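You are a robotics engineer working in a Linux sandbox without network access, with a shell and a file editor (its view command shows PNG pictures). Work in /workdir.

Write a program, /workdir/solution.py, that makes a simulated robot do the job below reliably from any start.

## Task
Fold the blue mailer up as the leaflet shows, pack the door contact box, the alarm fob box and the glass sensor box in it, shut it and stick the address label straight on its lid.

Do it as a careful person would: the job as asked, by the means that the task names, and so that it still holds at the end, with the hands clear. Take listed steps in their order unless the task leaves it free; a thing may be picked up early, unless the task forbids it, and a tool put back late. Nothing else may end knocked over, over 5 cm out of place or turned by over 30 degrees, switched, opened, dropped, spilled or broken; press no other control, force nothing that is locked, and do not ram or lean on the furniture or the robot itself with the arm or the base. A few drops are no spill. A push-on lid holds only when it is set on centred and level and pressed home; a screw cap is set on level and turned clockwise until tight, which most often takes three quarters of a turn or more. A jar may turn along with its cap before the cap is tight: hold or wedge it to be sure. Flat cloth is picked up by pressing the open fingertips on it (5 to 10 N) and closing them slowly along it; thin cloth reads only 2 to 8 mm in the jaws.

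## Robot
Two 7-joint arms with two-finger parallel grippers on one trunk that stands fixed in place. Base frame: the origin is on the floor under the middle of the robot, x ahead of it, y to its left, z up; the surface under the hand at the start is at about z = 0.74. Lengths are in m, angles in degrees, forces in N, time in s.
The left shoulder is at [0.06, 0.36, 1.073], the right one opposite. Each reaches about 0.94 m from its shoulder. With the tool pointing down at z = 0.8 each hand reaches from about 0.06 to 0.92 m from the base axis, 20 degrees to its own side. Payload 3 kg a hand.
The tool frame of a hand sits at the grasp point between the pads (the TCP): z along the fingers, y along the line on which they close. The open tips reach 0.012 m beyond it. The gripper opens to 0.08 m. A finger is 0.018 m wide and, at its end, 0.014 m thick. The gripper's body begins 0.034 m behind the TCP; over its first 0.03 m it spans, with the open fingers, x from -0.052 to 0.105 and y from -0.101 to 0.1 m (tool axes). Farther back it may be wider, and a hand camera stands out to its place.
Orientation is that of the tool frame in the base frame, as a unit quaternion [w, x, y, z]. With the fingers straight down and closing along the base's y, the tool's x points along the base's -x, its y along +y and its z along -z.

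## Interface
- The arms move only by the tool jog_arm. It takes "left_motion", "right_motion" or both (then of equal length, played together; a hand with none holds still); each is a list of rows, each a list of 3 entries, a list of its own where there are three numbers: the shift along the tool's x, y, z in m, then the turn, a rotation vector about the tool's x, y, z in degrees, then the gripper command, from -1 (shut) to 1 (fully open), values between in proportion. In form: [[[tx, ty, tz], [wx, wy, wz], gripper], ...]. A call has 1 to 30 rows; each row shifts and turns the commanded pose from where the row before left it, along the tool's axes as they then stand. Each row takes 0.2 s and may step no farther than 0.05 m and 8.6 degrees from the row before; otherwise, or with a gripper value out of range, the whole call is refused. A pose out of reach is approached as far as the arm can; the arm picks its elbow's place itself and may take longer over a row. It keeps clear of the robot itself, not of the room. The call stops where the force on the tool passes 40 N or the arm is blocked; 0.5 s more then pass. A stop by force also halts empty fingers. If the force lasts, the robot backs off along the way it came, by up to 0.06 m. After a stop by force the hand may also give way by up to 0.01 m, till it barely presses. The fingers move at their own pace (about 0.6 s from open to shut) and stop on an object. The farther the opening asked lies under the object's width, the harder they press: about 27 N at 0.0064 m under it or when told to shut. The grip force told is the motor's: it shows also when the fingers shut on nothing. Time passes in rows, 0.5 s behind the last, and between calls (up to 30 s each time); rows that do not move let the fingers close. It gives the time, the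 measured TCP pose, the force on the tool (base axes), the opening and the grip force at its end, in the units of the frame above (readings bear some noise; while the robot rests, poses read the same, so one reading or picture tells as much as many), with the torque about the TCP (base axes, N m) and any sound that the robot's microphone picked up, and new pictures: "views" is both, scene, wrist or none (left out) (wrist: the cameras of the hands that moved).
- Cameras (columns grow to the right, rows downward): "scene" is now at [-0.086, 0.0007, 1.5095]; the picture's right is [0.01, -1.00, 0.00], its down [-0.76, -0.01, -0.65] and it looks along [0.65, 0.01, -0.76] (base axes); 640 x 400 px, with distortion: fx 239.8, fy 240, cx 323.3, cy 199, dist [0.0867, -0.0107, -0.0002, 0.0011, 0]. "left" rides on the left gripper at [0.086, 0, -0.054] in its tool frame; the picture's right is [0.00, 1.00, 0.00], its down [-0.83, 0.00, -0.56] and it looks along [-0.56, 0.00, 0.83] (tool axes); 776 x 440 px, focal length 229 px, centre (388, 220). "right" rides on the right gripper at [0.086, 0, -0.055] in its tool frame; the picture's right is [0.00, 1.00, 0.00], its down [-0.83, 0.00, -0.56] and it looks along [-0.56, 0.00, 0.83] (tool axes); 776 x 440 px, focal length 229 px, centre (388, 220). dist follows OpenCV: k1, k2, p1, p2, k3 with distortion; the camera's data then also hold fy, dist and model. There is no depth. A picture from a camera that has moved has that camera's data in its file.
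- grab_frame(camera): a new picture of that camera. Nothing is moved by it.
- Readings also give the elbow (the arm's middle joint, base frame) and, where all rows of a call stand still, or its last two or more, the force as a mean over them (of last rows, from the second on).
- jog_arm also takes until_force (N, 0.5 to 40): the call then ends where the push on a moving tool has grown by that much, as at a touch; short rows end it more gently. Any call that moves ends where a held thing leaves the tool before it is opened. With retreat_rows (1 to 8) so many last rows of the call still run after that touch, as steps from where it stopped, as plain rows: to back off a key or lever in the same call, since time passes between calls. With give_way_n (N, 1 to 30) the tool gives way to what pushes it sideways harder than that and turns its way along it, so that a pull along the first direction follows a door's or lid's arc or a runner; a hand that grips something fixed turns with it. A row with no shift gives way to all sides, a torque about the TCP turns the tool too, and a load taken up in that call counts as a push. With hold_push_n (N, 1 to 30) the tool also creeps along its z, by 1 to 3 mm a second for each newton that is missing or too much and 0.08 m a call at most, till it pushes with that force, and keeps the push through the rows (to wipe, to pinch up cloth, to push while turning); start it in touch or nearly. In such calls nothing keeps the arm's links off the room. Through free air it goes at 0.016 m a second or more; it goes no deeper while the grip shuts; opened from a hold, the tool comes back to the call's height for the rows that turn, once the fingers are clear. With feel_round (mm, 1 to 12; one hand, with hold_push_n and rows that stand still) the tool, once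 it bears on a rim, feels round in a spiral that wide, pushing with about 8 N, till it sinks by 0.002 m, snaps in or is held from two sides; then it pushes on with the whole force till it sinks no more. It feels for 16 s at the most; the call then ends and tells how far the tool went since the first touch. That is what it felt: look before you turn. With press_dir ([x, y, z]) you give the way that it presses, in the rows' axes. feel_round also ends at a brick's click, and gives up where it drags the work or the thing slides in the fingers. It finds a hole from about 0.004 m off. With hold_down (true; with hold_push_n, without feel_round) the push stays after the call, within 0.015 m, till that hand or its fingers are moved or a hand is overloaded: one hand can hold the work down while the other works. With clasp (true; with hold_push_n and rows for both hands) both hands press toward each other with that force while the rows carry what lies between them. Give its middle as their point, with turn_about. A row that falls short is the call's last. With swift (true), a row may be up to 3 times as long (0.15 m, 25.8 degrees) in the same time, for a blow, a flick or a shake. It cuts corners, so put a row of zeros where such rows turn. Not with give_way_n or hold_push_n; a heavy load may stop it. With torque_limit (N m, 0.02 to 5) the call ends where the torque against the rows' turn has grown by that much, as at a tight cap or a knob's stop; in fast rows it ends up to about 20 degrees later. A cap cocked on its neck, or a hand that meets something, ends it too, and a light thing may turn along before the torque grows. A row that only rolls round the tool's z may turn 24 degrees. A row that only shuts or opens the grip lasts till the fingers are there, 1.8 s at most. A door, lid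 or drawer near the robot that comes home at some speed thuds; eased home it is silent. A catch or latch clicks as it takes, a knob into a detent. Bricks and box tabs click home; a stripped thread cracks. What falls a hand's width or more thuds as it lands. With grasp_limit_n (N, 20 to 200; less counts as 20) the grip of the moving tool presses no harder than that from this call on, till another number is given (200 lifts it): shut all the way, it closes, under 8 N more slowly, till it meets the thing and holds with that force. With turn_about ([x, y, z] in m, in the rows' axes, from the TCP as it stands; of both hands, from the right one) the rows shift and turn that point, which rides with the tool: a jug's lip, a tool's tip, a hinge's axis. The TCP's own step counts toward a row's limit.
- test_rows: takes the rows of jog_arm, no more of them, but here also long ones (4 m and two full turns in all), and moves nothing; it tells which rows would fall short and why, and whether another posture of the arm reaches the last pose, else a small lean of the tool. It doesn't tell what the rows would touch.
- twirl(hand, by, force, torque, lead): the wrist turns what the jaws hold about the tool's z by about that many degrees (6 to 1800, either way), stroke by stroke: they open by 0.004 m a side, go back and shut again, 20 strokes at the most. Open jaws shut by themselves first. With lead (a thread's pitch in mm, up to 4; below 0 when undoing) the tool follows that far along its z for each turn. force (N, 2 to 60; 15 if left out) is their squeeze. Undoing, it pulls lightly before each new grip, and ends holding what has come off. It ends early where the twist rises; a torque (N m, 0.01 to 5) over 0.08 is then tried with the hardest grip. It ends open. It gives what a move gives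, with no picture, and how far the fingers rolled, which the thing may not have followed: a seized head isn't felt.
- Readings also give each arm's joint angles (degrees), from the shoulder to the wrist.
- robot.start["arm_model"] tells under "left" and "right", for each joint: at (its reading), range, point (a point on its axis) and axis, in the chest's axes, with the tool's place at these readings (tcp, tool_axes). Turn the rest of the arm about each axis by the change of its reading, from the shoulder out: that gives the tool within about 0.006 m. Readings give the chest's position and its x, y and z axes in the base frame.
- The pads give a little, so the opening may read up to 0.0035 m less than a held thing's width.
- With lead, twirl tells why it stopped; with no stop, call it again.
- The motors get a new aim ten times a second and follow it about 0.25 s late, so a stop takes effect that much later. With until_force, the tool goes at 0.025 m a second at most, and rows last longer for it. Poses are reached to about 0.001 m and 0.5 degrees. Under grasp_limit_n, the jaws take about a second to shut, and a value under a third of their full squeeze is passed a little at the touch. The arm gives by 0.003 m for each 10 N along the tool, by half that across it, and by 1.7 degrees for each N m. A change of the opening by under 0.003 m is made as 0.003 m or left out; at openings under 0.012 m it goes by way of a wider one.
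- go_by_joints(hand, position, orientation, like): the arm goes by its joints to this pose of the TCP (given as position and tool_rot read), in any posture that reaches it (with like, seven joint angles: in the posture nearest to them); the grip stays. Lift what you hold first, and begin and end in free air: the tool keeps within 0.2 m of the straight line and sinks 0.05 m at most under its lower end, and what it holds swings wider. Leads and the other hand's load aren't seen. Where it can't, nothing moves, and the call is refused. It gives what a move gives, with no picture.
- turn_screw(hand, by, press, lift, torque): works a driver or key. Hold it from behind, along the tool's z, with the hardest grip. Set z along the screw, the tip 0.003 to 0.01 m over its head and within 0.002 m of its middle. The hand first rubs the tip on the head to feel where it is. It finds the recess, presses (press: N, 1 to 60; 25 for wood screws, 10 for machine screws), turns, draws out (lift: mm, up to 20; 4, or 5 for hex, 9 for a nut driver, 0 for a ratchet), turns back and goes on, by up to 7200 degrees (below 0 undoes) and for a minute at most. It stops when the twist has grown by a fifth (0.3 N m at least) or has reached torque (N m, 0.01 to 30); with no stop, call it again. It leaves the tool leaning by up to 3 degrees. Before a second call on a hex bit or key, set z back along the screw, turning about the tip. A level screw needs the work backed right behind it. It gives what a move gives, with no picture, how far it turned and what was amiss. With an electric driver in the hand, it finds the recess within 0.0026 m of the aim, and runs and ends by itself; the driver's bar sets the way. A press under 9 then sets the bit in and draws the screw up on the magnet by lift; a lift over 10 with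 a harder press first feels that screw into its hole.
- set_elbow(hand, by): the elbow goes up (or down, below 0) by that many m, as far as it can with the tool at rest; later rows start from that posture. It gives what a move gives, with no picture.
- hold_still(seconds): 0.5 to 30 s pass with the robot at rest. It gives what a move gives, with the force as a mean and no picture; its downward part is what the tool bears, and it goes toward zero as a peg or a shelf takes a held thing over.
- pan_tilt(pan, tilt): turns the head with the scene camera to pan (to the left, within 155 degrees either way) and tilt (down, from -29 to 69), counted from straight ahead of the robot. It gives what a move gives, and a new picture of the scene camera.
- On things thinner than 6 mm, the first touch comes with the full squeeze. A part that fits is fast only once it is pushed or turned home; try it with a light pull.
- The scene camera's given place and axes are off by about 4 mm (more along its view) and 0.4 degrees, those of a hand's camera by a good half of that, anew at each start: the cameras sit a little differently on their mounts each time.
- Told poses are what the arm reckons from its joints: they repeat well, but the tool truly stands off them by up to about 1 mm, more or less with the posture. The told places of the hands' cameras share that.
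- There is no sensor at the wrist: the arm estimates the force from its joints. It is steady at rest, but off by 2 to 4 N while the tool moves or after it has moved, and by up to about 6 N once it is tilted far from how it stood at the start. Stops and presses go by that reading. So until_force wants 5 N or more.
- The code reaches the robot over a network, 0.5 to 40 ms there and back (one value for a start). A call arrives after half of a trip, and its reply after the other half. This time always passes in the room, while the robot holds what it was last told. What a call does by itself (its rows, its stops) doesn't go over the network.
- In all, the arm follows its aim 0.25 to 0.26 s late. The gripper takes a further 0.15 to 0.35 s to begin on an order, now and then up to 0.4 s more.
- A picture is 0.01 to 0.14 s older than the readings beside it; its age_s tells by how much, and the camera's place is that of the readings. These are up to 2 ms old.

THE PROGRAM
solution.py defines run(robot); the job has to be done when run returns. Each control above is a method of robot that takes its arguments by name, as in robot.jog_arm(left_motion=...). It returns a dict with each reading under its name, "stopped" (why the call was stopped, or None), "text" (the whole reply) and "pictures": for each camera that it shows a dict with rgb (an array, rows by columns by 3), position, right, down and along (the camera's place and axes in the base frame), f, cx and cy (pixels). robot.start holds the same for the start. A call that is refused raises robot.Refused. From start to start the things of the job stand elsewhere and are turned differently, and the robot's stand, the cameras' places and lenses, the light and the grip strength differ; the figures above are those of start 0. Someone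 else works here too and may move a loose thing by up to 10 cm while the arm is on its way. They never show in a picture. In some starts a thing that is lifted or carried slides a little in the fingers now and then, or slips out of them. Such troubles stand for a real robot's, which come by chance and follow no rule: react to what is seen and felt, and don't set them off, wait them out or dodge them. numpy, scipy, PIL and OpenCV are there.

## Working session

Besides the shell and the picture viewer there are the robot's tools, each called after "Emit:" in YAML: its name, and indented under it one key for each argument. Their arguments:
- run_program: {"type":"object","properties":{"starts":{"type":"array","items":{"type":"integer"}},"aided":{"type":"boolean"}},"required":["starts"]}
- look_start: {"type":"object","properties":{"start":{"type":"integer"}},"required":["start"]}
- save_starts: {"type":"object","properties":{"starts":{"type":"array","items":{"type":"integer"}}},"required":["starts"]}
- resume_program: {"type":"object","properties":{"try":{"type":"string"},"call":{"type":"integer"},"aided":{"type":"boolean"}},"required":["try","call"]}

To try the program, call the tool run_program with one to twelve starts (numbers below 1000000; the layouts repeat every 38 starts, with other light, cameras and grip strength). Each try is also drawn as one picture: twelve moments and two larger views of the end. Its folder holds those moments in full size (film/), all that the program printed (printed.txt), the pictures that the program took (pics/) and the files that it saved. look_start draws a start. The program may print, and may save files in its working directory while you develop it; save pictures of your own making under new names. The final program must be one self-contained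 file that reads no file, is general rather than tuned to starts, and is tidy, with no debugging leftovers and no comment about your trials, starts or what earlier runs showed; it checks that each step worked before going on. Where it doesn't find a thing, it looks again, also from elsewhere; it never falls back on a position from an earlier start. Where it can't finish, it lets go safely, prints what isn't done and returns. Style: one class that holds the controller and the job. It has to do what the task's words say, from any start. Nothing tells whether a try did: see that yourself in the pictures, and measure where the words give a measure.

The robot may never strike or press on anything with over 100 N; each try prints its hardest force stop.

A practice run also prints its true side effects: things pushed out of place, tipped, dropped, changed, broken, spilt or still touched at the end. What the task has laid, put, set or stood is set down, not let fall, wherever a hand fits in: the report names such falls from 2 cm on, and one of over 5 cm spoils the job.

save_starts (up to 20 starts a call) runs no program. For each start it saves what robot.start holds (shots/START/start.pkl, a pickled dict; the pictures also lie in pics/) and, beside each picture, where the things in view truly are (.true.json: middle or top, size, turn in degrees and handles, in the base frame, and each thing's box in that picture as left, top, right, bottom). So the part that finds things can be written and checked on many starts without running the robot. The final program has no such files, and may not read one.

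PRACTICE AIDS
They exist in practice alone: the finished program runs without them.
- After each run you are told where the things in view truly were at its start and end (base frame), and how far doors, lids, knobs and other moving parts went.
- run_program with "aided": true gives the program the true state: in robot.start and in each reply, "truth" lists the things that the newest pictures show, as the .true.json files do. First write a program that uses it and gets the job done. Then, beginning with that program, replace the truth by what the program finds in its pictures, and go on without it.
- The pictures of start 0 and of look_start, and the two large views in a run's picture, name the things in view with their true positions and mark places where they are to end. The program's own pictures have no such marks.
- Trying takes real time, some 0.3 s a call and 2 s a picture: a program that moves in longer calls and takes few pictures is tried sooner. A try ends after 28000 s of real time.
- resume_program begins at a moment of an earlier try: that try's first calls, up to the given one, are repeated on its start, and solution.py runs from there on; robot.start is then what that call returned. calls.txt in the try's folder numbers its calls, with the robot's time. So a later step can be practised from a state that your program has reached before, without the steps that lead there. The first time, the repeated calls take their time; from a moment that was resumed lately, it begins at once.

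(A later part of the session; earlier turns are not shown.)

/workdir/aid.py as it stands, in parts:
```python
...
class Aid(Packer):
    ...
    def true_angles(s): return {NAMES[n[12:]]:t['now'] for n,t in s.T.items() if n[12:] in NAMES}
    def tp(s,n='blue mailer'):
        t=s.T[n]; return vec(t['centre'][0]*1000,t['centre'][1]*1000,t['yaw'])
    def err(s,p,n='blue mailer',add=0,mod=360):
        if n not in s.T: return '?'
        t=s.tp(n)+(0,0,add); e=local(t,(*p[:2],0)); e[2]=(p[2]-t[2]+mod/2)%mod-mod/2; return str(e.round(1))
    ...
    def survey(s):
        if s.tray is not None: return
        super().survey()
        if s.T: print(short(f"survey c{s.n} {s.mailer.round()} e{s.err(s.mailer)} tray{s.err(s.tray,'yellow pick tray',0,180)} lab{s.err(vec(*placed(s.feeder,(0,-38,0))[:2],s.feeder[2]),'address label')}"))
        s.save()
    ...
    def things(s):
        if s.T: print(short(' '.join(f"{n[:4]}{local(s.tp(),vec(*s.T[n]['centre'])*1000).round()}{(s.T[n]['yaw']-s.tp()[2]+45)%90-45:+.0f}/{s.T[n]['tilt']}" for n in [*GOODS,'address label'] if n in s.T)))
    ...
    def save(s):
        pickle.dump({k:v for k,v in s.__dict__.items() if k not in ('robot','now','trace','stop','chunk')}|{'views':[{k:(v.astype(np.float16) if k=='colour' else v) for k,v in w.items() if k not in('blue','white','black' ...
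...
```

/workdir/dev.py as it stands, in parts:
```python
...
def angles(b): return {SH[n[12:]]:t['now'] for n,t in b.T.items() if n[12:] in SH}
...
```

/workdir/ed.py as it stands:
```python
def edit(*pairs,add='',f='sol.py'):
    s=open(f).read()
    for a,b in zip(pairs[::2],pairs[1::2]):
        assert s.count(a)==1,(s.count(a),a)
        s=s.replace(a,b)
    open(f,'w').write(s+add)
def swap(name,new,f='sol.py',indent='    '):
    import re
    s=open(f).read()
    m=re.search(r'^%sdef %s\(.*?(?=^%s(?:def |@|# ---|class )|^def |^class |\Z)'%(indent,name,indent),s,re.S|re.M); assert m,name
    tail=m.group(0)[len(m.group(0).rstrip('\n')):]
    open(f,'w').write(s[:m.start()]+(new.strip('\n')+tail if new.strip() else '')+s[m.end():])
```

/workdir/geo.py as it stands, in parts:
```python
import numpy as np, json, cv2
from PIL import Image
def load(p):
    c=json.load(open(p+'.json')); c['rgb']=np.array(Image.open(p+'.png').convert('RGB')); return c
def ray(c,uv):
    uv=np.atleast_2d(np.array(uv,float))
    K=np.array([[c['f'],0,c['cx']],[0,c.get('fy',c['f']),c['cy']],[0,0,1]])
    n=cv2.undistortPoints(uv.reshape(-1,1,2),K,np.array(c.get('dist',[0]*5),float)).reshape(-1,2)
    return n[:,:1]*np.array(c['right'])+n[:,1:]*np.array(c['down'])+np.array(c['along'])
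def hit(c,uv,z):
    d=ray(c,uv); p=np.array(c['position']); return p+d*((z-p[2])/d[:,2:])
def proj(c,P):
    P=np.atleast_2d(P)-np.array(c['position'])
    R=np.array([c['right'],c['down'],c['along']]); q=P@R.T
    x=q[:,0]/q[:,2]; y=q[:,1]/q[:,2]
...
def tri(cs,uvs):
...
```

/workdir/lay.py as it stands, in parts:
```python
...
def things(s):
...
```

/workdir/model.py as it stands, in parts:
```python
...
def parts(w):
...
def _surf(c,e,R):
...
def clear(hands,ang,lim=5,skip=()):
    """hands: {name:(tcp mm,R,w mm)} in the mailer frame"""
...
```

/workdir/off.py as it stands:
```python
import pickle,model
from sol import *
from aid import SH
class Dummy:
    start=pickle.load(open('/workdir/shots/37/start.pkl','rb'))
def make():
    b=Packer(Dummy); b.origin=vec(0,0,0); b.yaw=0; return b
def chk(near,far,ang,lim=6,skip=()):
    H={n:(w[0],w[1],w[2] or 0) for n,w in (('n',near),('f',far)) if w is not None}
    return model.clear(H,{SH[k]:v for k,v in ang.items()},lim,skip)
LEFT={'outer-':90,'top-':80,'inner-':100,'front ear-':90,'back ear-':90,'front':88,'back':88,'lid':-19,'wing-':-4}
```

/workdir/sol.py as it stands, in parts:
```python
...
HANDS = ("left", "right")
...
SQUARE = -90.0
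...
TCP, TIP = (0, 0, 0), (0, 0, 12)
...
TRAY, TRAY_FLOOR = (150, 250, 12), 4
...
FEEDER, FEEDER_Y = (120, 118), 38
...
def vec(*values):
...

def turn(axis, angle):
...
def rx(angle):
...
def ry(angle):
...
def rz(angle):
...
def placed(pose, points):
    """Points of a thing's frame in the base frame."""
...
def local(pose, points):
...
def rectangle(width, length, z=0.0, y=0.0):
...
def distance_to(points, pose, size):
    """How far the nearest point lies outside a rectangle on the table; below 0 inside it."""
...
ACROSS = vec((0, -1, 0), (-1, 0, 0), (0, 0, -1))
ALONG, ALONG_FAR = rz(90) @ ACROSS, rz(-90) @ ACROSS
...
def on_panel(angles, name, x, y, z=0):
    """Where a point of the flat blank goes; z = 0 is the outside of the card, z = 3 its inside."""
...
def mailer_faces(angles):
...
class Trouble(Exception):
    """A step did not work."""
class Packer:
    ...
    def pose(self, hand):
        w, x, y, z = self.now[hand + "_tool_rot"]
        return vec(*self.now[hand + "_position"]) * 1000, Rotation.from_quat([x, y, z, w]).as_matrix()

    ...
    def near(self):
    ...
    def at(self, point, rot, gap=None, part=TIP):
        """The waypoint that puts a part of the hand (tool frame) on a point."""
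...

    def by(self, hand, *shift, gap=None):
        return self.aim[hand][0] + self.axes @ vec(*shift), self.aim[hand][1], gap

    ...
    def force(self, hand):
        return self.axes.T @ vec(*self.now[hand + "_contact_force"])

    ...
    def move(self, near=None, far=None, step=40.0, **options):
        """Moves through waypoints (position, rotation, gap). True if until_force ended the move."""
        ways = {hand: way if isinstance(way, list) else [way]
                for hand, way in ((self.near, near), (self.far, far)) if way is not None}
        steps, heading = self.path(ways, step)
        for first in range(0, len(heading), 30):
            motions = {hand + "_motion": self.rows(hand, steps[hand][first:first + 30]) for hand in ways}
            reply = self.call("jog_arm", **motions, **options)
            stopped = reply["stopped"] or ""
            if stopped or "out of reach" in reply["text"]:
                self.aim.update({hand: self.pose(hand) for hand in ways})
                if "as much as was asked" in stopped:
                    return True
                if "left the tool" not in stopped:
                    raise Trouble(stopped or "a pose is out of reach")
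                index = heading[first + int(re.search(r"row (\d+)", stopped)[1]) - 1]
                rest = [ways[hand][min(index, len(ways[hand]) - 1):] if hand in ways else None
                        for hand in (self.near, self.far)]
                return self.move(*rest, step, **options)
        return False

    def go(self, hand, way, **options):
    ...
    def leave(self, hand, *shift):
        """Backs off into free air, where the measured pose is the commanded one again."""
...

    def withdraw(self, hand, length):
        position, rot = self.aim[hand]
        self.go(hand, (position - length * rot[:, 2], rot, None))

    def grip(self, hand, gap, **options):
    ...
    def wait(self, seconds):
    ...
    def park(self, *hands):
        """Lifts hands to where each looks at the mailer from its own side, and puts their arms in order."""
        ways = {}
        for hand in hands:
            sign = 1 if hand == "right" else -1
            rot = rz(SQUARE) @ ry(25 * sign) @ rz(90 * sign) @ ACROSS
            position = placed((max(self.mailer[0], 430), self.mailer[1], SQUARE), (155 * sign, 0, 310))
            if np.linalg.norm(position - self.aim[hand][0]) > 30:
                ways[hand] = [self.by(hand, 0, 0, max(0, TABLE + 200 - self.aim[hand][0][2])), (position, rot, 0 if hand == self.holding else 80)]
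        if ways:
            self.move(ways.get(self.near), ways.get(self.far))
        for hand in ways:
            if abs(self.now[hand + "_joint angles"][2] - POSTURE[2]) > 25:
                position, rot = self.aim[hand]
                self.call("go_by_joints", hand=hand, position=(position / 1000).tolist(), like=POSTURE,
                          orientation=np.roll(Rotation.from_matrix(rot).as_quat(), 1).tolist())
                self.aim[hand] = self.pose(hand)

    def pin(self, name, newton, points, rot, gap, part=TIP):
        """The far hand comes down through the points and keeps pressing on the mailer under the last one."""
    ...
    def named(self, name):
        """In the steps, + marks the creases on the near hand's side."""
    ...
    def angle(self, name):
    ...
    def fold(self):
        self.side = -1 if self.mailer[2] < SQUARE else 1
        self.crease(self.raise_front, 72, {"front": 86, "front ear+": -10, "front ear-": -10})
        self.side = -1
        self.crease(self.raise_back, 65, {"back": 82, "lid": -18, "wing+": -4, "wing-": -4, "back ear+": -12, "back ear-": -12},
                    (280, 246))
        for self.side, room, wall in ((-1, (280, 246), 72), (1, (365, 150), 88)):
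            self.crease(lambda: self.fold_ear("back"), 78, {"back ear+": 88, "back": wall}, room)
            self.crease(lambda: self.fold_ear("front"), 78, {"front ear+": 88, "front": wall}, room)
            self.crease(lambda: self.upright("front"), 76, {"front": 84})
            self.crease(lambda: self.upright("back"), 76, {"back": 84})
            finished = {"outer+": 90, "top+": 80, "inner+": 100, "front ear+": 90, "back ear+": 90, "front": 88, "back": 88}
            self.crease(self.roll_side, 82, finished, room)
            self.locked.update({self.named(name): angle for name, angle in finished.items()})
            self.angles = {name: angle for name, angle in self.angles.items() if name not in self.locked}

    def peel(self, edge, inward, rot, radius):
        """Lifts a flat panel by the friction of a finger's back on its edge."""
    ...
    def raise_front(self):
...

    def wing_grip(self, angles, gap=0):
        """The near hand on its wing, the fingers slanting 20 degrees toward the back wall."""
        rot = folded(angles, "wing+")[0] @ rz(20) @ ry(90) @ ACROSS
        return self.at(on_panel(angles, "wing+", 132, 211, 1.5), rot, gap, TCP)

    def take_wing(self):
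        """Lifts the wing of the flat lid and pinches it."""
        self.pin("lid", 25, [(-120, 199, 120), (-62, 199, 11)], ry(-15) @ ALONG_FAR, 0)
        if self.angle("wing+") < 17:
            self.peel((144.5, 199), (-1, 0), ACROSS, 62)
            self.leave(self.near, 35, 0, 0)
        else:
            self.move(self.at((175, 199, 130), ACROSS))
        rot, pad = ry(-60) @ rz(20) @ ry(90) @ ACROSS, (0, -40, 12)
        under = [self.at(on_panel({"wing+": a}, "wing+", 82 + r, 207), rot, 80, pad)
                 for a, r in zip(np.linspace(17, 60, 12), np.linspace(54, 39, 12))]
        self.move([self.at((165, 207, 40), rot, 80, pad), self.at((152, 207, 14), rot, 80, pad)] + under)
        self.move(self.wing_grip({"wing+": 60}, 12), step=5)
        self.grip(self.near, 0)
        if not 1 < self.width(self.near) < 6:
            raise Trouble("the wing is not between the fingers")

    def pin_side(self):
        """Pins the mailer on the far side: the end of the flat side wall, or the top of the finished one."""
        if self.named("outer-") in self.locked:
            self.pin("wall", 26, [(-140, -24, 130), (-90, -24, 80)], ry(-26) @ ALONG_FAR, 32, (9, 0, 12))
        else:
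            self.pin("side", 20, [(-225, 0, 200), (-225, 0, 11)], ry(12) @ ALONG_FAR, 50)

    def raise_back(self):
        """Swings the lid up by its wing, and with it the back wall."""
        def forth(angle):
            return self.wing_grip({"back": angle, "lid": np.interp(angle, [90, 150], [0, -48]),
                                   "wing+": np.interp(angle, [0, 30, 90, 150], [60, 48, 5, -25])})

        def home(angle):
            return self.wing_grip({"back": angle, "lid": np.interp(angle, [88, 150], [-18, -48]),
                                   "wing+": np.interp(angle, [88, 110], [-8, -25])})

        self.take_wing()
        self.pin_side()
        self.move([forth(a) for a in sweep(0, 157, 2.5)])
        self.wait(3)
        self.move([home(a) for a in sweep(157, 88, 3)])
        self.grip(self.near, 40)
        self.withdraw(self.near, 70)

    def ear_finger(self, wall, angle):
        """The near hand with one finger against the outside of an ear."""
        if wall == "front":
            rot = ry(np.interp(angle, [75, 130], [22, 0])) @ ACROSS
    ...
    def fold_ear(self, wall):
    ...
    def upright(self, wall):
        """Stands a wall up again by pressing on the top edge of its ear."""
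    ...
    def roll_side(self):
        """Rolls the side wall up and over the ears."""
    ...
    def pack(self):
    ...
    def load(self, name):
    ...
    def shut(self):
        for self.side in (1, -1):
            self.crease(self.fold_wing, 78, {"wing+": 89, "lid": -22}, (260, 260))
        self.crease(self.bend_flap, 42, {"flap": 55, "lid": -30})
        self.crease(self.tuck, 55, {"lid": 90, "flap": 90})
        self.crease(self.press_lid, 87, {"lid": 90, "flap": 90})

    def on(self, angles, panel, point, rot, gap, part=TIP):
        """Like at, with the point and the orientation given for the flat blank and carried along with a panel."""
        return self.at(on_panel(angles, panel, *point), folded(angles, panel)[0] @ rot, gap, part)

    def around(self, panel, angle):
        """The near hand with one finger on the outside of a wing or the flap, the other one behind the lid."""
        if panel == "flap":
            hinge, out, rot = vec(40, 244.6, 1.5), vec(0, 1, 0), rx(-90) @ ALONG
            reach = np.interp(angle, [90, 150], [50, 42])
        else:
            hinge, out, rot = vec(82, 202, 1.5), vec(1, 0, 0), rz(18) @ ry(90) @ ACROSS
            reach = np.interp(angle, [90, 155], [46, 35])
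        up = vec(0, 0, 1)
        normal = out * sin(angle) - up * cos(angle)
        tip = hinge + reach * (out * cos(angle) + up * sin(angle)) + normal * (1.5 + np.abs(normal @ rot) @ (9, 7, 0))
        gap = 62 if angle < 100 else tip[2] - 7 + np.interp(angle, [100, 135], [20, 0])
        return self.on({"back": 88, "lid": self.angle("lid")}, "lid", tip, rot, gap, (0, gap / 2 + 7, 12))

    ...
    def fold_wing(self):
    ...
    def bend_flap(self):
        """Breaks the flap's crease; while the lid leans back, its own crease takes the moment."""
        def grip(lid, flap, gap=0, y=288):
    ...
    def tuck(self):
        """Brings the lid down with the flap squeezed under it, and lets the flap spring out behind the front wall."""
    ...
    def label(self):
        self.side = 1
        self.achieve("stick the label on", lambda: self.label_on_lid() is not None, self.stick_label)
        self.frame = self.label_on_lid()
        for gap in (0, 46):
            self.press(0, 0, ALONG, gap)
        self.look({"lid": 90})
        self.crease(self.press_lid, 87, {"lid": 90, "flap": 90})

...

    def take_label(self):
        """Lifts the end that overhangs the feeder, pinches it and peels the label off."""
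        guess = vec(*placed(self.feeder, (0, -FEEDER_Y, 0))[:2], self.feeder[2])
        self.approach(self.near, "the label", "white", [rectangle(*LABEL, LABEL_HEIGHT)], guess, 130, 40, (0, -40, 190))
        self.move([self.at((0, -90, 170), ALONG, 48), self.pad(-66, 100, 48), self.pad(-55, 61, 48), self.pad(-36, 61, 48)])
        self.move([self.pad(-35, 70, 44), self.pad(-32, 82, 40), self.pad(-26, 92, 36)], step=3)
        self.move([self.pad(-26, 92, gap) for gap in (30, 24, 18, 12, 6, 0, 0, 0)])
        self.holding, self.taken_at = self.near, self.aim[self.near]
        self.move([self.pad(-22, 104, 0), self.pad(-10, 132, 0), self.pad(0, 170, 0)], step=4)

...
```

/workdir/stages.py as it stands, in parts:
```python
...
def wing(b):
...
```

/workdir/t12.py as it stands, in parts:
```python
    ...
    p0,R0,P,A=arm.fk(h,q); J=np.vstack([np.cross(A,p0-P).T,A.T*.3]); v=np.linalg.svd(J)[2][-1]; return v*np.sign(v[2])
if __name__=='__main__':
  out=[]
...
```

```bash
cd /workdir; cat > sim.py <<'E'
"""Kinematic dry run of the program: joint margins, arm-arm distance, hand against feeder / tray."""
import pickle,inspect,sys,arm,model,lay,lib
from sol import *
import sol
from aid import SH
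np.set_printoptions(suppress=True,precision=0,linewidth=200)
STEPS=('survey','carry','raise_front','take_wing','raise_back','fold_ear','upright','roll_side','pick','put','fold_wing','bend_flap','tuck','press_lid','take_label','stick_label','label')
def surf(w):
    return np.concatenate([model._surf(vec(*c),vec(*e),R)[::7] for n,(c,e,R) in model.parts(w).items()]+[vec(*itertools.product(*zip(-vec(*e),vec(*e))))@R.T+c for c,e,R in model.parts(w).values()])
SURF={w:surf(w) for w in (0,20,40,60,80)}
def seg(a,b,c,d):
    t=np.linspace(0,1,8)[:,None]; return np.linalg.norm((a+(b-a)*t)[:,None]-(c+(d-c)*t)[None],axis=2).min()
class Bot:
    class Refused(Exception): pass
    def __init__(s):
        s.start=pickle.load(open('/workdir/shots/37/start.pkl','rb')); s.q={h:vec(*s.start[h+'_joint angles']) for h in HANDS}; s.w={h:80. for h in HANDS}
        s.aim={h:arm.fk(h,s.q[h])[:2] for h in HANDS}; s.t=0; s.rec=[]; s.start=s.reply(); s.err={h:0 for h in HANDS}
    def reply(s):
        r={'text':'','stopped':None,'clock':s.t}
        for h in HANDS:
            p,R=s.aim[h]; r.update({h+'_position':p,h+'_tool_rot':lib.mq(R),h+'_width':s.w[h]/1000,h+'_contact_force':[0,0,0],h+'_joint angles':s.q[h]})
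        return r
    def tag(s):
        f=sys._getframe(); names=[]
        while f: 
            if f.f_code.co_filename.endswith('sol.py'): names.append((f.f_code.co_name,f.f_lineno,f.f_locals.get('wall')))
            f=f.f_back
        st=next((n+(w[0] if isinstance(w,str) else '') for n,_,w in names if n in STEPS),'look')
        sub=next(((n,l) for n,l,_ in names if n not in('call','move','go','leave','grip','withdraw','push')),None)
        return st,sub
    def jog_arm(s,left_motion=None,right_motion=None,**o):
        M={h:m for h,m in zip(HANDS,(left_motion,right_motion)) if m}; tag=s.tag()
        for i in range(len(next(iter(M.values())))):
            for h,m in M.items():
                t,w,g=m[i]; p,R=s.aim[h]; n=1+int(max(np.linalg.norm(t)/.02,np.linalg.norm(w)/4))
                assert np.linalg.norm(t)<.0501 and np.linalg.norm(w)<8.6
                for k in range(1,n+1):
                    P,Q=p+R@vec(*t)*k/n,R@turn(w,k/n); s.q[h],e,_=arm.ik(h,P,Q,s.q[h],2 if k==n else 1)
                if e>1: s.q[h],e,_=arm.ik(h,P,Q,s.q[h],5)
                s.aim[h]=(P,Q); s.w[h]=(g+1)*40; s.err[h]=e
            s.t+=.2; s.rec.append((tag,s.b.side,s.b.mailer.copy(),{h:(s.aim[h],s.w[h],s.q[h],s.err[h]) for h in HANDS},list(M),{**s.b.angles,**s.b.locked}))
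        s.t+=.5; r=s.reply()
        if tag[1][0] in('latch','press') and tag[0]=='roll_side': r['text']='heard click'
        return r
    def go_by_joints(s,hand,position,orientation,like):
        q=vec(*like); p0,R0,*_=arm.fk(hand,q); p,R=vec(*position),lib.qm(orientation); rv=cv2.Rodrigues(R0.T@R)[0].ravel()
        for k in np.linspace(0,1,12)[1:]: q,e,_=arm.ik(hand,p0+(p-p0)*k,R0@cv2.Rodrigues(rv*k)[0],q,2)
        s.q[hand]=q; s.aim[hand]=(p,R); s.t+=2; return s.reply()
    def hold_still(s,seconds): s.t+=seconds; return s.reply()
def layout(n):
    T=lay.things(n); P=lambda n:vec(T[n]['centre'][0]*1000,T[n]['centre'][1]*1000,T[n]['yaw'])
    L={k:P(k) for k in T}; lab=L.get('address label',vec(530,-400,-90)); L['address label']=lab
    L['feeder']=vec(*placed(lab,(0,38,0))[:2],lab[2]); return L
class Dry(Packer):
    def __init__(s,L):
        s.L=L; r=Bot(); r.b=s; super().__init__(r); s.packed=set(); s.labelled=False; s.carries=[]
    def survey(s):
        s.frame=vec(500,0,SQUARE); s.move(s.at((170,0,310),ACROSS,80),s.at((-170,0,310),ACROSS,80))
        s.frame=s.mailer=s.L['blue mailer']; s.tray=s.L['yellow pick tray']; s.feeder=s.L['feeder']
        reach=placed(s.mailer,np.concatenate(mailer_faces({})))[:,0]; s.free_span=reach.min(),reach.max(); s.park(*HANDS)
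    def look(s,expected=None):
        s.park(*s.free_hands); s.angles.update({s.named(k):v for k,v in (expected or {}).items()}); s.frame=s.mailer
    def carry(s,goal): s.carries.append(goal[:2]); super().carry(goal)
    def find(s,hand,name,tint,faces,guess,reach,turns,cell,views=()):
        if not views: s.go(hand,(placed((*guess[:2],0),(0,0,310)),rz(SQUARE)@ACROSS,80))
        if 'label' in name: return s.L['address label']
        p=s.L[name[4:]].copy(); p[2]=(p[2]-90-guess[2]+90)%180-90+guess[2]; return p
    def view(s,hand): return 1
    def width(s,h): return max(s.now[h+'_width']*1000,3)
    def check_grip(s,n): pass
    def put(s,n): super().put(n); s.packed.add(n)
    def is_packed(s,n): return n in s.packed
    def stick_label(s): super().stick_label(); s.labelled=True
    def label_on_lid(s): return s.mailer if s.labelled else None
    def move(s,near=None,far=None,step=40.,**o):
        if 'until_force' in o and sys._getframe(1).f_code.co_name=='peel':
            super().move(s.by(s.near,0,0,-4) if o['until_force']==5 else near[0]); return True
        return super().move(near,far,step,**o)
def body(h,q):
    p,R,P,A=arm.fk(h,q); return [(P[3],P[4],.062),(P[4],P[6],.055),(P[6],p-R[:,2]*.1,.05),(p-R[:,2]*.066-R[:,1]*.075,p-R[:,2]*.066+R[:,1]*.075,.036),(p-R[:,2]*.066,p-R[:,2]*.066+R[:,0]*.095,.025),(p-R[:,2]*.04,p,.02)]
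def report(b,show=None):
    out={}
    for k,(tag,side,m,H,moved,ang) in enumerate(b.robot.rec):
        def put(kind,v,info=''):
            key=(tag[0]+'+-'[side<0],kind)
            if key not in out or v<out[key][0]: out[key]=(v,info,tag[1])
        for h in moved:
            (p,R),w,q,e=H[h]; mg=np.minimum(q-arm.RG[:,0],arm.RG[:,1]-q)
            put('m'+h[0],mg.min()-e*(e>1),f'@{mg.argmin()+1}'+(str(q) if show else ''))
            if p[2]<.74+.22 and k%2==0:
                pts=p*1000+SURF[int(round(w/20))*20]@R.T; z=pts[:,2]-740
                if (z<84).any() and tag[0]!='take_label': put('feeder',distance_to(pts[z<84],b.feeder,FEEDER),h[0])
                if (z<27).any() and tag[0]!='pick': put('tray',distance_to(pts[z<27],b.tray,TRAY),h[0])
                if tag[0] not in('pick','take_label'): put('far',b.free_span[1]-pts[:,0].max(),h[0])
        if k%3==0 and np.linalg.norm(H['left'][0][0]-H['right'][0][0])<.4:
            A,B=[body(h,H[h][2]) for h in HANDS]
            d=min((1000*(seg(a[0],a[1],c[0],c[1])-a[2]-c[2]),i,j) for i,a in enumerate(A) for j,c in enumerate(B)); put('arms',d[0],f'{d[1]}{d[2]}')
    return out
LIM={'ml':4,'mr':4,'feeder':12,'tray':8,'arms':15,'far':0}
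def dry(n,L=None,job=None,show=None,lim=LIM):
    b=Dry(L or layout(n)); o=''
    try: (job or (lambda b:(b.survey(),b.fold(),b.pack(),b.shut(),b.label())))(b)
    except Trouble as e: o='TROUBLE '+str(e)
    R=report(b,show)
    return f"{n} {b.L['blue mailer']} {' '.join(map(str,b.carries))} {b.robot.t:.0f}s {o} | "+'; '.join(f"{k[0]} {k[1]} {v[0]:.0f}{v[1]}:{v[2][1]}" for k,v in R.items() if v[0]<lim[k[1]]),b
def one(n): return dry(n)[0]
if __name__=='__main__':
    from multiprocessing import Pool
    for o in Pool(2).imap(one,[int(a) for a in sys.argv[1:]] or range(38)): print(o.replace('.','').replace('[ ','[').replace('  ',' '),flush=True)
E
time python sim.py 20 6 25 12 33 37
```

```text
multiprocessing.pool.RemoteTraceback: 
"""
Traceback (most recent call last):
  File "/workdir/sim.py", line 106, in one
    def one(n): return dry(n)[0]
                       ~~~^^^
  File "/workdir/sim.py", line 101, in dry
    b=Dry(L or layout(n)); o=''
               ~~~~~~^^^
  File "/workdir/sim.py", line 52, in layout
    L={k:P(k) for k in T}; lab=L.get('address label',vec(530,-400,-90)); L['address label']=lab
         ~^^^
  File "/workdir/sim.py", line 51, in <lambda>
    T=lay.things(n); P=lambda n:vec(T[n]['centre'][0]*1000,T[n]['centre'][1]*1000,T[n]['yaw'])
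                                    ~~~~^^^^^^^^^^
KeyError: 'centre'
"""

The above exception was the direct cause of the following exception:

Traceback (most recent call last):
  File "/workdir/sim.py", line 109, in <module>
    for o in Pool(2).imap(one,[int(a) for a in sys.argv[1:]] or range(38)): print(o.replace('.','').replace('[ ','[').replace('  ',' '),flush=True)
             ~~~~~~~~~~~~^^^^^^^^^^^^^^^^^^^^^^^^^^^^^^^^^^^^^^^^^^^^^^^^^
KeyError: 'centre'

real	0m0.666s
user	0m0.672s
sys	0m0.102s
```

```bash
cd /workdir; sed -i "s/L={k:P(k) for k in T};/L={k:P(k) for k in T if 'centre' in T[k] and 'yaw' in T[k]};/" sim.py; export OMP_NUM_THREADS=1; time python sim.py 20 6 25 12 33 37; python -c "
import lay
for k,t in lay.things(20).items(): 
    if 'blue mailer ' not in k: print(k,{a:b for a,b in t.items() if a in('centre','size','yaw','top')})"
```

```text
blue mailer {'centre': [0.535, 0.03, 0.741], 'size': [0.186, 0.118, 0.003], 'yaw': -110.0}
door contact box {'centre': [0.527, 0.359, 0.753], 'size': [0.085, 0.036, 0.018], 'yaw': 14.0}
alarm fob box {'centre': [0.504, 0.434, 0.752], 'size': [0.07, 0.044, 0.017], 'yaw': 17.0}
glass sensor box {'centre': [0.481, 0.508, 0.753], 'size': [0.075, 0.042, 0.018], 'yaw': 20.0}
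address label {'centre': [0.562, -0.26, 0.815], 'size': [0.06, 0.09, 0.0], 'yaw': -107.0}
label feeder {'centre': [0.598, -0.271, 0.777], 'size': [0.12, 0.118, 0.075], 'yaw': -107.0}
yellow pick tray {'centre': [0.504, 0.434, 0.746], 'size': [0.15, 0.25, 0.012], 'yaw': 17.0}multiprocessing.pool.RemoteTraceback: 
"""
Traceback (most recent call last):
  File "/workdir/sim.py", line 106, in one
    def one(n): return dry(n)[0]
                       ~~~^^^
  File "/workdir/sim.py", line 102, in dry
    try: (job or (lambda b:(b.survey(),b.fold(),b.pack(),b.shut(),b.label())))(b)
         ~~~~~~~~~~~~~~~~~~~~~~~~~~~~~~~~~~~~~~~~~~~~~~~~~~~~~~~~~~~~~~~~~~~~~^^^
  File "/workdir/sim.py", line 102, in <lambda>
    try: (job or (lambda b:(b.survey(),b.fold(),b.pack(),b.shut(),b.label())))(b)
                            ~~~~~~~~^^
  File "/workdir/sim.py", line 58, in survey
    s.frame=vec(500,0,SQUARE); s.move(s.at((170,0,310),ACROSS,80),s.at((-170,0,310),ACROSS,80))
                               ~~~~~~^^^^^^^^^^^^^^^^^^^^^^^^^^^^^^^^^^^^^^^^^^^^^^^^^^^^^^^^^^
  File "/workdir/sim.py", line 78, in move
    return super().move(near,far,step,**o)
           ~~~~~~~~~~~~^^^^^^^^^^^^^^^^^^^
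  File "/workdir/sol.py", line 435, in move
    reply = self.call("jog_arm", **motions, **options)
  File "/workdir/sol.py", line 348, in call
    reply = getattr(self.robot, control)(**arguments)
  File "/workdir/sim.py", line 43, in jog_arm
    if tag[1][0] in('latch','press') and tag[0]=='roll_side': r['text']='heard click'
       ~~~~~~^^^
TypeError: 'NoneType' object is not subscriptable
"""

The above exception was the direct cause of the following exception:

Traceback (most recent call last):
  File "/workdir/sim.py", line 109, in <module>
    for o in Pool(2).imap(one,[int(a) for a in sys.argv[1:]] or range(38)): print(o.replace('.','').replace('[ ','[').replace('  ',' '),flush=True)
             ~~~~~~~~~~~~^^^^^^^^^^^^^^^^^^^^^^^^^^^^^^^^^^^^^^^^^^^^^^^^^
TypeError: 'NoneType' object is not subscriptable

real	0m0.529s
user	0m0.488s
sys	0m0.074s
```

```bash
cd /workdir; sed -i "s/'withdraw','push')),None)/'withdraw','push')),('',0))/" sim.py; cp sol.py sol_070.py; cat > e1.py <<'E'
from ed import *
swap('wing_grip','''
    def wing_grip(self, back, lid, wing, gap=0):
        """The near hand on its wing, the fingers slanting 20 degrees toward the back wall."""
        return self.on({"back": back, "lid": lid, "wing+": wing}, "wing+", (132, 211, 1.5), rz(20) @ ry(90) @ ACROSS, gap, TCP)

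    def swing(self, *stations):
        """Leads the wing through these angles of back wall, lid and wing."""
        self.move([self.wing_grip(*angles) for start, end in zip(stations, stations[1:])
                   for angles in np.linspace(start, end, 2 + int(np.abs(vec(*end) - start).max() / 3))[1:]])
''')
swap('take_wing','''
    def take_wing(self):
        """Pinches the wing, which is first lifted if the lid lies flat. Gives the angles that it is held at."""
        back, lid = self.angle("back"), self.angle("lid")
        if back + lid > 22:
            held = back, lid, np.interp(back + lid, [22, 55], [50, 0])
            position, rot, gap = self.wing_grip(*held, 80)
            self.move([(position - depth * rot[:, 2], rot, gap) for depth in (80, 0)])
        else:
            held = 0, 0, 60
            self.pin("lid", 25, [(-100, 199, 140), (-62, 199, 70), (-62, 199, 11)], ry(-15) @ ALONG_FAR, 0)
            if self.angle("wing+") < 17:
                self.peel((144.5, 199), (-1, 0), ACROSS, 62)
                self.leave(self.near, 35, 0, 0)
            else:
                self.move(self.at((175, 199, 130), ACROSS))
            rot, pad = ry(-60) @ rz(20) @ ry(90) @ ACROSS, (0, -40, 12)
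            under = [self.at(on_panel({"wing+": a}, "wing+", 82 + r, 207), rot, 80, pad)
                     for a, r in zip(np.linspace(17, 60, 12), np.linspace(54, 39, 12))]
            self.move([self.at((165, 207, 40), rot, 80, pad), self.at((152, 207, 14), rot, 80, pad)] + under)
        self.move(self.wing_grip(*held, 12), step=5)
        self.grip(self.near, 0)
        if not 1 < self.width(self.near) < 6:
            raise Trouble("the wing is not between the fingers")
        return held
''')
swap('raise_back','''
    def raise_back(self):
        """Swings the lid up by its wing, and with it the back wall."""
        held = self.take_wing()
        if held[0] < 25:
            self.pin("base", 25, [(-60, 10, 170), (-20, 5, 100), (-20, 5, 14)], rx(-14) @ ACROSS, 0)
            self.swing(held, (30, 0, 48), (55, 0, 35), (30, 0, 40))
            held = 30, 0, 40
        self.pin_side()
        # The lid is bent back before the ears drag on the side walls, so that its crease does not resist as well.
        self.swing(held, (85, 0, 5), (122, -62, -15), (133, -76, -15))
        for back in range(136, 158, 3):
            held = back, np.interp(back, [133, 157], [-76, -56]), -15
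            self.move(self.wing_grip(*held), step=2)
            if np.linalg.norm(self.force(self.near)) > 30:
                break
        self.wait(3)
        self.swing(held, (110, -25, -25), (95, 0, -25), (86, -18, -8))
        self.grip(self.near, 40)
        self.withdraw(self.near, 70)
''')
s=open('sol.py').read()
i=s.index('    def on(self, angles'); j=s.index('    def around(')
on=s[i:j]; s=s[:i]+s[j:]
k=s.index('    def by(self'); s=s[:k]+on+s[k:]
open('sol.py','w').write(s)
E
python e1.py; export OMP_NUM_THREADS=1; time python sim.py 20 6 25 12 33 37; cat > t14.py <<'E'
from off import *
b=make(); b.frame=vec(0,0,0)
def W(w): return (w[0]-vec(0,0,740),w[1],w[2])
far=W(b.at((-20,5,3),rx(-14)@ACROSS,0))
for a in ((0,0,60),(30,0,48),(55,0,35)):
    print(a,chk(W(b.wing_grip(*a)),far,{'front':85,'front ear+':-12,'front ear-':-12,'back':a[0],'lid':a[1],'wing+':a[2]},12,('n.tip','f.tip')))
for a in ((85,0,5),(122,-62,-15),(133,-76,-15),(157,-56,-15),(110,-25,-25),(30,0,40),(22,0,50),(40,0,23),(55,0,0),(70,-15,0)):
    print(a,chk(W(b.wing_grip(*a)),None,{'front':85,'front ear+':-12,'front ear-':-12,'back':a[0],'lid':a[1],'wing+':a[2]},22,('/Rw','n.tip','n.fin')))
E
python t14.py
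```

```text
20 [535  30 -110] [480 15] [480 140] [480 30] 868s | raise_front- arms 234:756; raise_front- ml -12@6:754; carry+ feeder -23r:519; raise_back- feeder -23r:506; look- ml 0@1:492; fold_earb- tray 3l:846; roll_side- tray 4l:732; fold_earb+ arms 1553:846; fold_earb+ mr -281@7:846; fold_wing+ feeder -56r:1004
6 [577 50 -96] [529  0] 829s | raise_front- arms 234:756; take_wing- feeder 1r:506; raise_back- feeder -1r:506; fold_earb+ feeder -16r:846; fold_earb+ arms 1453:848; fold_wing+ feeder -52r:1004; tuck- ml -54@4:1004
25 [558 -27 -138] [480 -140] [480 -10] [480 -120] 877s | raise_front- arms 234:756; take_wing- far -6l:789; raise_back- far -1l:768; fold_earb+ arms 1553:846; tuck- ml -67@4:1004; tuck- far -9l:1004; take_label+ mr 0@7:1092; stick_label+ mr -130@7:492; stick_label+ arms -1800:1110
12 [468 -73 -90] [448 -45] [480 70] [480 -30] 873s | raise_front+ arms 243:756; raise_front+ mr 4@4:754; take_wing- far -12l:789; raise_back- far -6l:768; look- ml 0@1:492; fold_earb+ arms 1453:848; fold_earb+ mr -164@3:846; tuck- ml -29@4:1004; tuck- far -48l:1004; take_label+ mr -109@2:1092; stick_label+ mr 2@4:1106
33 [545 42 -57] [480  0] 836s | raise_front+ arms 243:756; raise_front+ mr 0@6:754; look- ml 0@1:492; fold_earb+ mr -157@6:846; fold_earb+ feeder 2r:846; fold_earb+ arms 1353:846; fold_wing+ feeder -39r:1004; tuck- ml -14@4:1004
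37 [575 -14 -118] [497 10] [497 130] [497 25] 869s | raise_front- arms 134:756; raise_front- ml 2@6:754; look- ml -268@4:492; look- arms -3613:492; fold_earb+ arms 1353:846; fold_earb+ mr -151@7:846; fold_wing+ feeder 4r:1004; tuck- ml -272@4:1056; tuck- arms -4403:1059
(0, 0, 60) n.fin+/Rw 5, n.fin-/Rw 5
(30, 0, 48) n.fin+/Rw 5, n.fin-/Rw 5
(55, 0, 35) n.fin+/Rw 5, n.fin-/Rw 5
(85, 0, 5) 
(122, -62, -15) 
(133, -76, -15) n.cam/tab 14, n.cam/Ri 11
(157, -56, -15) n.cam/Ri 22
(110, -25, -25) 
(30, 0, 40) 
(22, 0, 50) 
(40, 0, 23) 
(55, 0, 0) 
(70, -15, 0) 
real	0m12.200s
user	0m23.173s
sys	0m0.143s
```

```bash
cd /workdir; sed -i 's/{v\[0\]:.0f}{v\[1\]}/{v[0]:.0f}_{v[1]}/' sim.py; python - <<'E'
from ed import *
edit("(122, -62, -15), (133, -76, -15)","(122, -52, -12), (133, -66, -12)","[-76, -56]), -15","[-66, -50]), -15")
E
cat > t15.py <<'E'
from sim import *
o,b=dry(33); F={}
for tag,side,m,H,moved,ang in b.robot.rec:
    if tag[0] in('pick','take_label','look','survey','carry'): continue
    for h in moved:
        (p,R),w,q,e=H[h]; pts=local(m,p*1000+SURF[int(round(w/20))*20]@R.T)*(side,1,1)
        F.setdefault(tag[0]+('2' if side>0 and tag[0][:4] in('fold','roll','upri') and 'wing' not in tag[0] else ''),[]).append(pts[pts[:,2]<84])
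S=.42; tiles=[]
for k,P in F.items():
    P=np.concatenate(P); im=np.full((230,320,3),255,np.uint8); px=lambda P:np.int32(np.c_[160+P[:,0]*S,140-P[:,1]*S])
    for v in range(-400,401,100):
        cv2.line(im,*map(tuple,px(vec((v,-400),(v,400))).tolist()),(220,220,220)); cv2.line(im,*map(tuple,px(vec((-400,v),(400,v))).tolist()),(220,220,220))
    for f in mailer_faces({}): cv2.polylines(im,[px(f)],True,(120,160,255))
    for lim,c in((84,(255,150,0)),(27,(200,0,0))):
        for x,y in px(P[P[:,2]<lim]): cv2.circle(im,(int(x),int(y)),1,c,-1)
    cv2.putText(im,k,(2,12),0,.5,(0,0,0),1); tiles.append(im)
tiles+=[tiles[0]*0]*(-len(tiles)%4)
from PIL import Image
Image.fromarray(np.vstack([np.hstack(tiles[i:i+4]) for i in range(0,len(tiles),4)])).save('m0.png')
E
python t15.py; python - <<'E'
from sim import *
for n in range(38):
    L=layout(n); m=L['blue mailer']; xs=placed(m,np.concatenate(mailer_faces({})))[:,0]
    f=placed(L['feeder'],rectangle(*FEEDER)); t=placed(L['yellow pick tray'],rectangle(*TRAY[:2]))
    print(n,m.round(),'span %d %d'%(xs.min(),xs.max()),'F x%d-%d y<%d'%(f[:,0].min(),f[:,0].max(),f[:,1].max()),'T x%d-%d y>%d'%(t[:,0].min(),t[:,0].max(),t[:,1].min()),'gap %d'%(t[:,1].min()-f[:,1].max()))
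E
```

```text
0 [ 537.  -74. -111.] span 376 848 F x539-700 y<-302 T x408-689 y>209 gap 512
1 [ 513. -159.  -61.] span 344 815 F x554-690 y<-417 T x413-642 y>145 gap 562
2 [ 543.   88. -109.] span 384 856 F x511-660 y<-182 T x454-739 y>386 gap 569
3 [ 533.  107. -105.] span 380 848 F x545-702 y<-229 T x462-691 y>364 gap 594
4 [ 461. -162. -104.] span 309 776 F x545-688 y<-404 T x441-708 y>190 gap 595
5 [527. -77. -98.] span 385 842 F x572-704 y<-349 T x441-694 y>187 gap 536
6 [577.  50. -96.] span 439 891 F x610-764 y<-177 T x450-741 y>367 gap 544
7 [ 492. -126. -100.] span 347 807 F x463-591 y<-424 T x337-604 y>203 gap 628
8 [ 431.   38. -111.] span 270 742 F x421-582 y<-242 T x376-531 y>322 gap 565
9 [ 524.  -81. -115.] span 359 831 F x558-716 y<-333 T x406-661 y>202 gap 536Traceback (most recent call last):
  File "<stdin>", line 4, in <module>
KeyError: 'yellow pick tray'
```

View /workdir/m0.png

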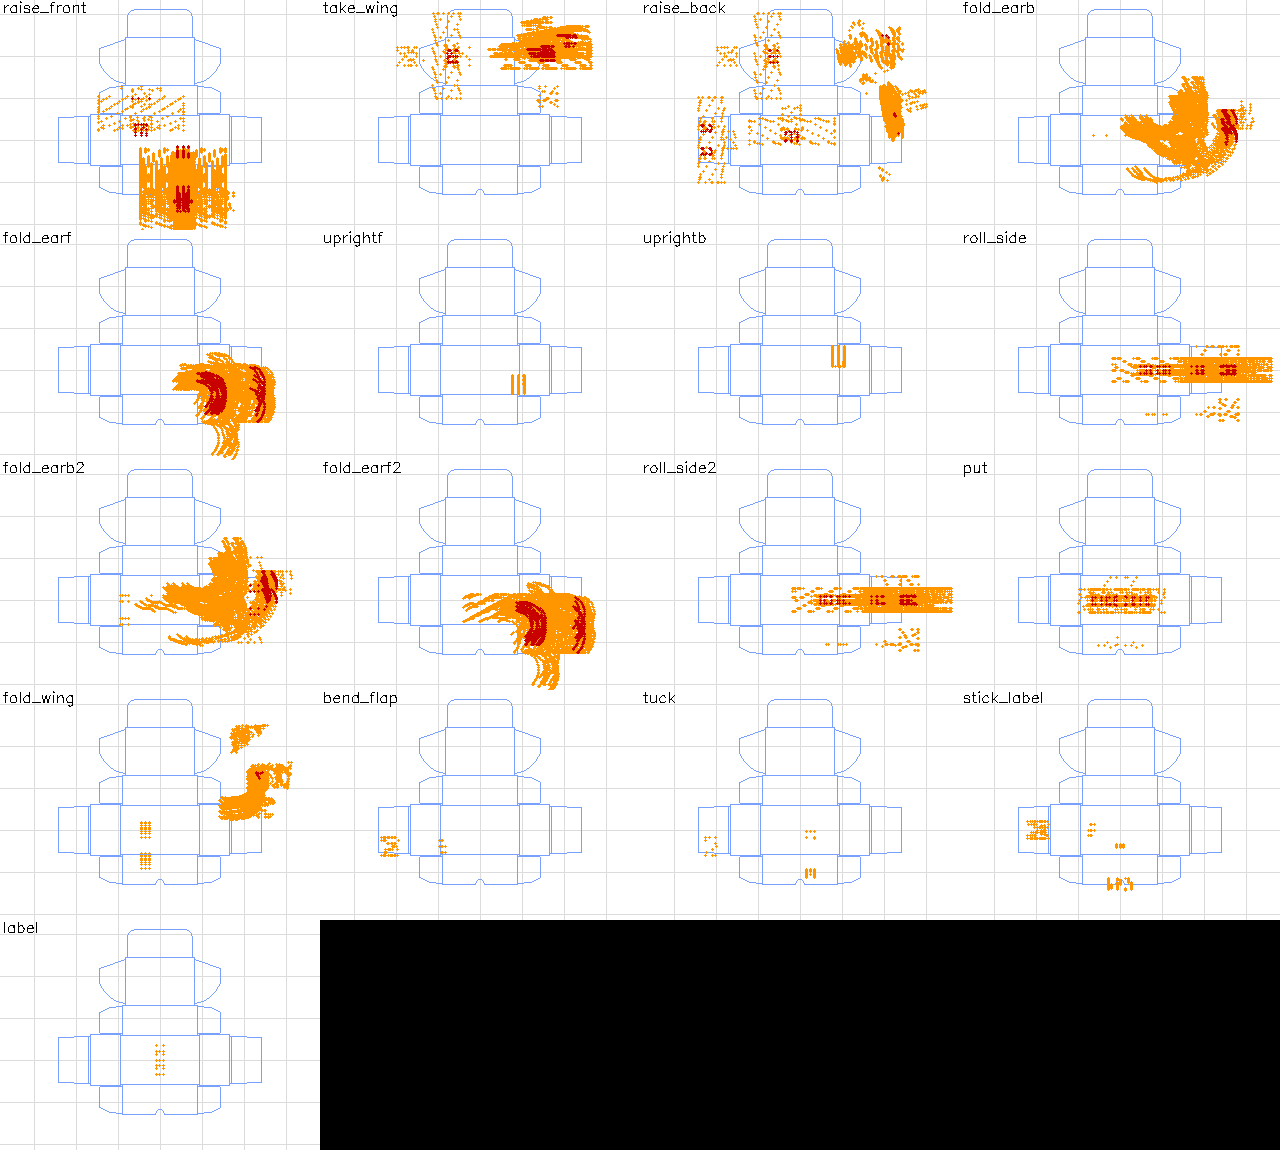

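```bash
cd /workdir; cat > fmap.py <<'E'
from sim import *
A1={'front':86}; A2={**A1,'back':82,'lid':-18,'back ear+':-12,'back ear-':-12,'front ear+':-12,'front ear-':-12}
A3={'front':88,'back':88,'lid':-19,'wing+':-4,'wing-':-4}
def fin(b,s): b.locked.update({k.replace('+','+-'[s<0]):v for k,v in {"outer+": 90, "top+": 80, "inner+": 100, "front ear+": 90, "back ear+": 90, "front": 88, "back": 88}.items()})
ST={'front':(lambda b:b.raise_front(),{}),'back':(lambda b:b.raise_back(),A1),'earb':(lambda b:b.fold_ear('back'),A2),'earf':(lambda b:b.fold_ear('front'),A2),
 'earb2':(lambda b:(fin(b,-b.side),b.fold_ear('back')),A2),'earf2':(lambda b:(fin(b,-b.side),b.fold_ear('front')),A2),
 'up':(lambda b:(b.upright('front'),b.look(),b.upright('back')),{**A2,'front ear+':88,'back ear+':88,'front ear-':88,'back ear-':88}),
 'roll':(lambda b:b.roll_side(),A2),'wing':(lambda b:b.fold_wing(),A3),'flap':(lambda b:b.bend_flap(),{**A3,'lid':-22}),'tuck':(lambda b:b.tuck(),{**A3,'lid':-30,'flap':55}),
 'carry':(lambda b:b.carry(b.mailer+(0,-40*b.side,0)),A3),'stick':(lambda b:(setattr(b,'holding','right'),b.stick_label()),A3),'put':(lambda b:b.put('door contact box'),A3)}
def cell(a):
    name,side,x,y,yaw,*show=a; L=dict(L0); L['blue mailer']=vec(x,y,yaw); b=Dry(L); b.side=side; b.survey(); b.robot.rec.clear(); b.angles=dict(ST[name][1])
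    ST[name][0](b); b.look(); R=report(b,show)
    if show: return b,R
    m=min((v[0],k[1][1],v[1],v[2][1]) for k,v in R.items() if k[1][0]=='m' and k[0][:4]!='look'); d=min([v[0] for k,v in R.items() if k[1]=='arms']+[99])
    return '%4.0f%s%s%s'%(max(m[0],-99),m[1],m[2][1],'!' if d<0 else ' ')
L0=layout(33)
def trace(*a,every=4):
    b,R=cell((*a,1)); last=None
    for k,(tag,side,m,H,moved,ang) in enumerate(b.robot.rec):
        if b.near in moved and (k%every==0 or tag!=last): print(tag[1],local(m,H[b.near][0][0]*1000),H[b.near][2],'%.0f'%H[b.near][3]); last=tag
YS=(-160,-100,-40,20,80,140,200)
if __name__=='__main__':
    from multiprocessing import Pool
    P=Pool(2); print(' '*12+''.join('%7d'%y for y in YS))
    for a in sys.argv[1:]:
        name,side=a[:-1],1 if a[-1]=='+' else -1
        for x in (400,460,520): print('%-7s %d '%(a,x)+''.join(P.map(cell,[(name,side,x,y,-90) for y in YS])))
E
export OMP_NUM_THREADS=1; time python fmap.py front+ back- earb- earf- up- roll- earb2+ earf2+ wing+ wing- flap- tuck- stick+ carry+
```

```text
               -160   -100    -40     20     80    140    200
front+  400  -99r6    0r4   -2r7    0r7    0r7    0r7   22l4 
front+  460  -99r6    0r7    6r6   16r7   21r7   25r7   27l4 
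front+  520  -33r6    0r1   11r6   19r4   28r6   37l4   38l4 
back-   400    8r4    9r4   12r4   17r4   20l4   21l4   23l4 
back-   460   19r4   20r4   23r4   27r4   27l4   27l4   28l4 
back-   520  -99l2   24l2   33l2   24l2   38l4   30r2   16r2 
earb-   400    8r4    9r4   12r4   16l4   10l4    6l4    1l4 
earb-   460   19r4   20r4   23r4   25l4   20l4   15l4   13l4 
earb-   520   30r4   31r4   33r4  -99l4   29l7   23l7   18l7 
earf-   400    8r4    9r4   10l4    4l4    0l4  -16l4    0l4 
earf-   460   19r4   20r4   17l4   12l4    8l4    6l4    6l4 
earf-   520   30r4   30l4   25l4   20l4   18l4   17l4   17l4 
up-     400    8r4    9r4   12r4   15l4   11l4    6l4    3l4 
up-     460   19r4   20r4   23r4   22l4   18l4   15l4   13l4 
up-     520   30r4   31r4   33r4   32l4   28l4   26l4   24l4 
roll-   400    8r4    9r4   11l4    8l4    7l4    7l4    8l4 
roll-   460   19r4   20r4   20l4   17l4   16l4   17l4   19l4 
roll-   520   30r4   31r4   31l4   30l4   27l4   27l4   29l4 
earb2+  400   -9r1  -37r6  -69r1  -99r6    2r6  -99r3  -99r7 
earb2+  460   10r4    0r5    0r1  -99r7  -99r7  -99r3  -99r7 
earb2+  520   21r4    0r5    0r5   10r6  -99r3  -99r6  -99r7 
earf2+  400  -10r4    0r4    2r4    8r4    7l4    5l4    6l4 
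earf2+  460    6r4    8r4   11r4   15r4   18l4   16l4   17l4 
earf2+  520   16r4   17r4   20r4   24r4   28r4   28l4   28l4 
wing+   400   25r4   23r4   23l4   16l4   10l4    4l4    0l4 
wing+   460   30r4   29r4   29l4   23l4   18l4   13l4    9l4 
wing+   520   42r4   40r4   38l4   34l4   27l4   23l4   19l4 
wing-   400    3r4    8r4   14r4   21r4   23l4   24l4   27l4 
wing-   460   11r4   16r4   22r4   27r4   29l4   30l4   32l4 
wing-   520   21r4   26r4   31r4   36l4   40l4   41l4   43l4 
flap-   400    5r4    4r4    6r4   10r4   16r4    0l6   10l4 
flap-   460  -99l4   16r4   17r4   20r4   18l6    0l1    8l1 
flap-   520  -46l4  -14l4   25l4   30r4   22l6   17l6   14l6 
tuck-   400  -24l4    4r4    5r4    9r4   11l4    4l4    0l4 
tuck-   460  -64l4  -42l4   -3l4   19r4   19l4   13l4    8l4 
tuck-   520  -99l4! -99l4! -99l4! -36l4  -99l4! -99l4  -99l4 
stick+  400  -99r6    0r4    7r4   13l4   11l4   12l4   15l4 
stick+  460    1r4    7r4   14r4   21r4   22l4   22l4   24l4 
stick+  520   12r4   17r4   23r4   28l4   33l4   34l4   36l4 
carry+  400    0r4    2r4    7r4   13r4   20r4   21l4   21l4 
carry+  460    8r4   11r4   16r4   21r4   26l4   26l4   26l4 
carry+  520   18r4   21r4   25r4   30r4   36r4   36l4   37l4 
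real	0m38.799s
user	1m8.199s
sys	0m0.349s
```

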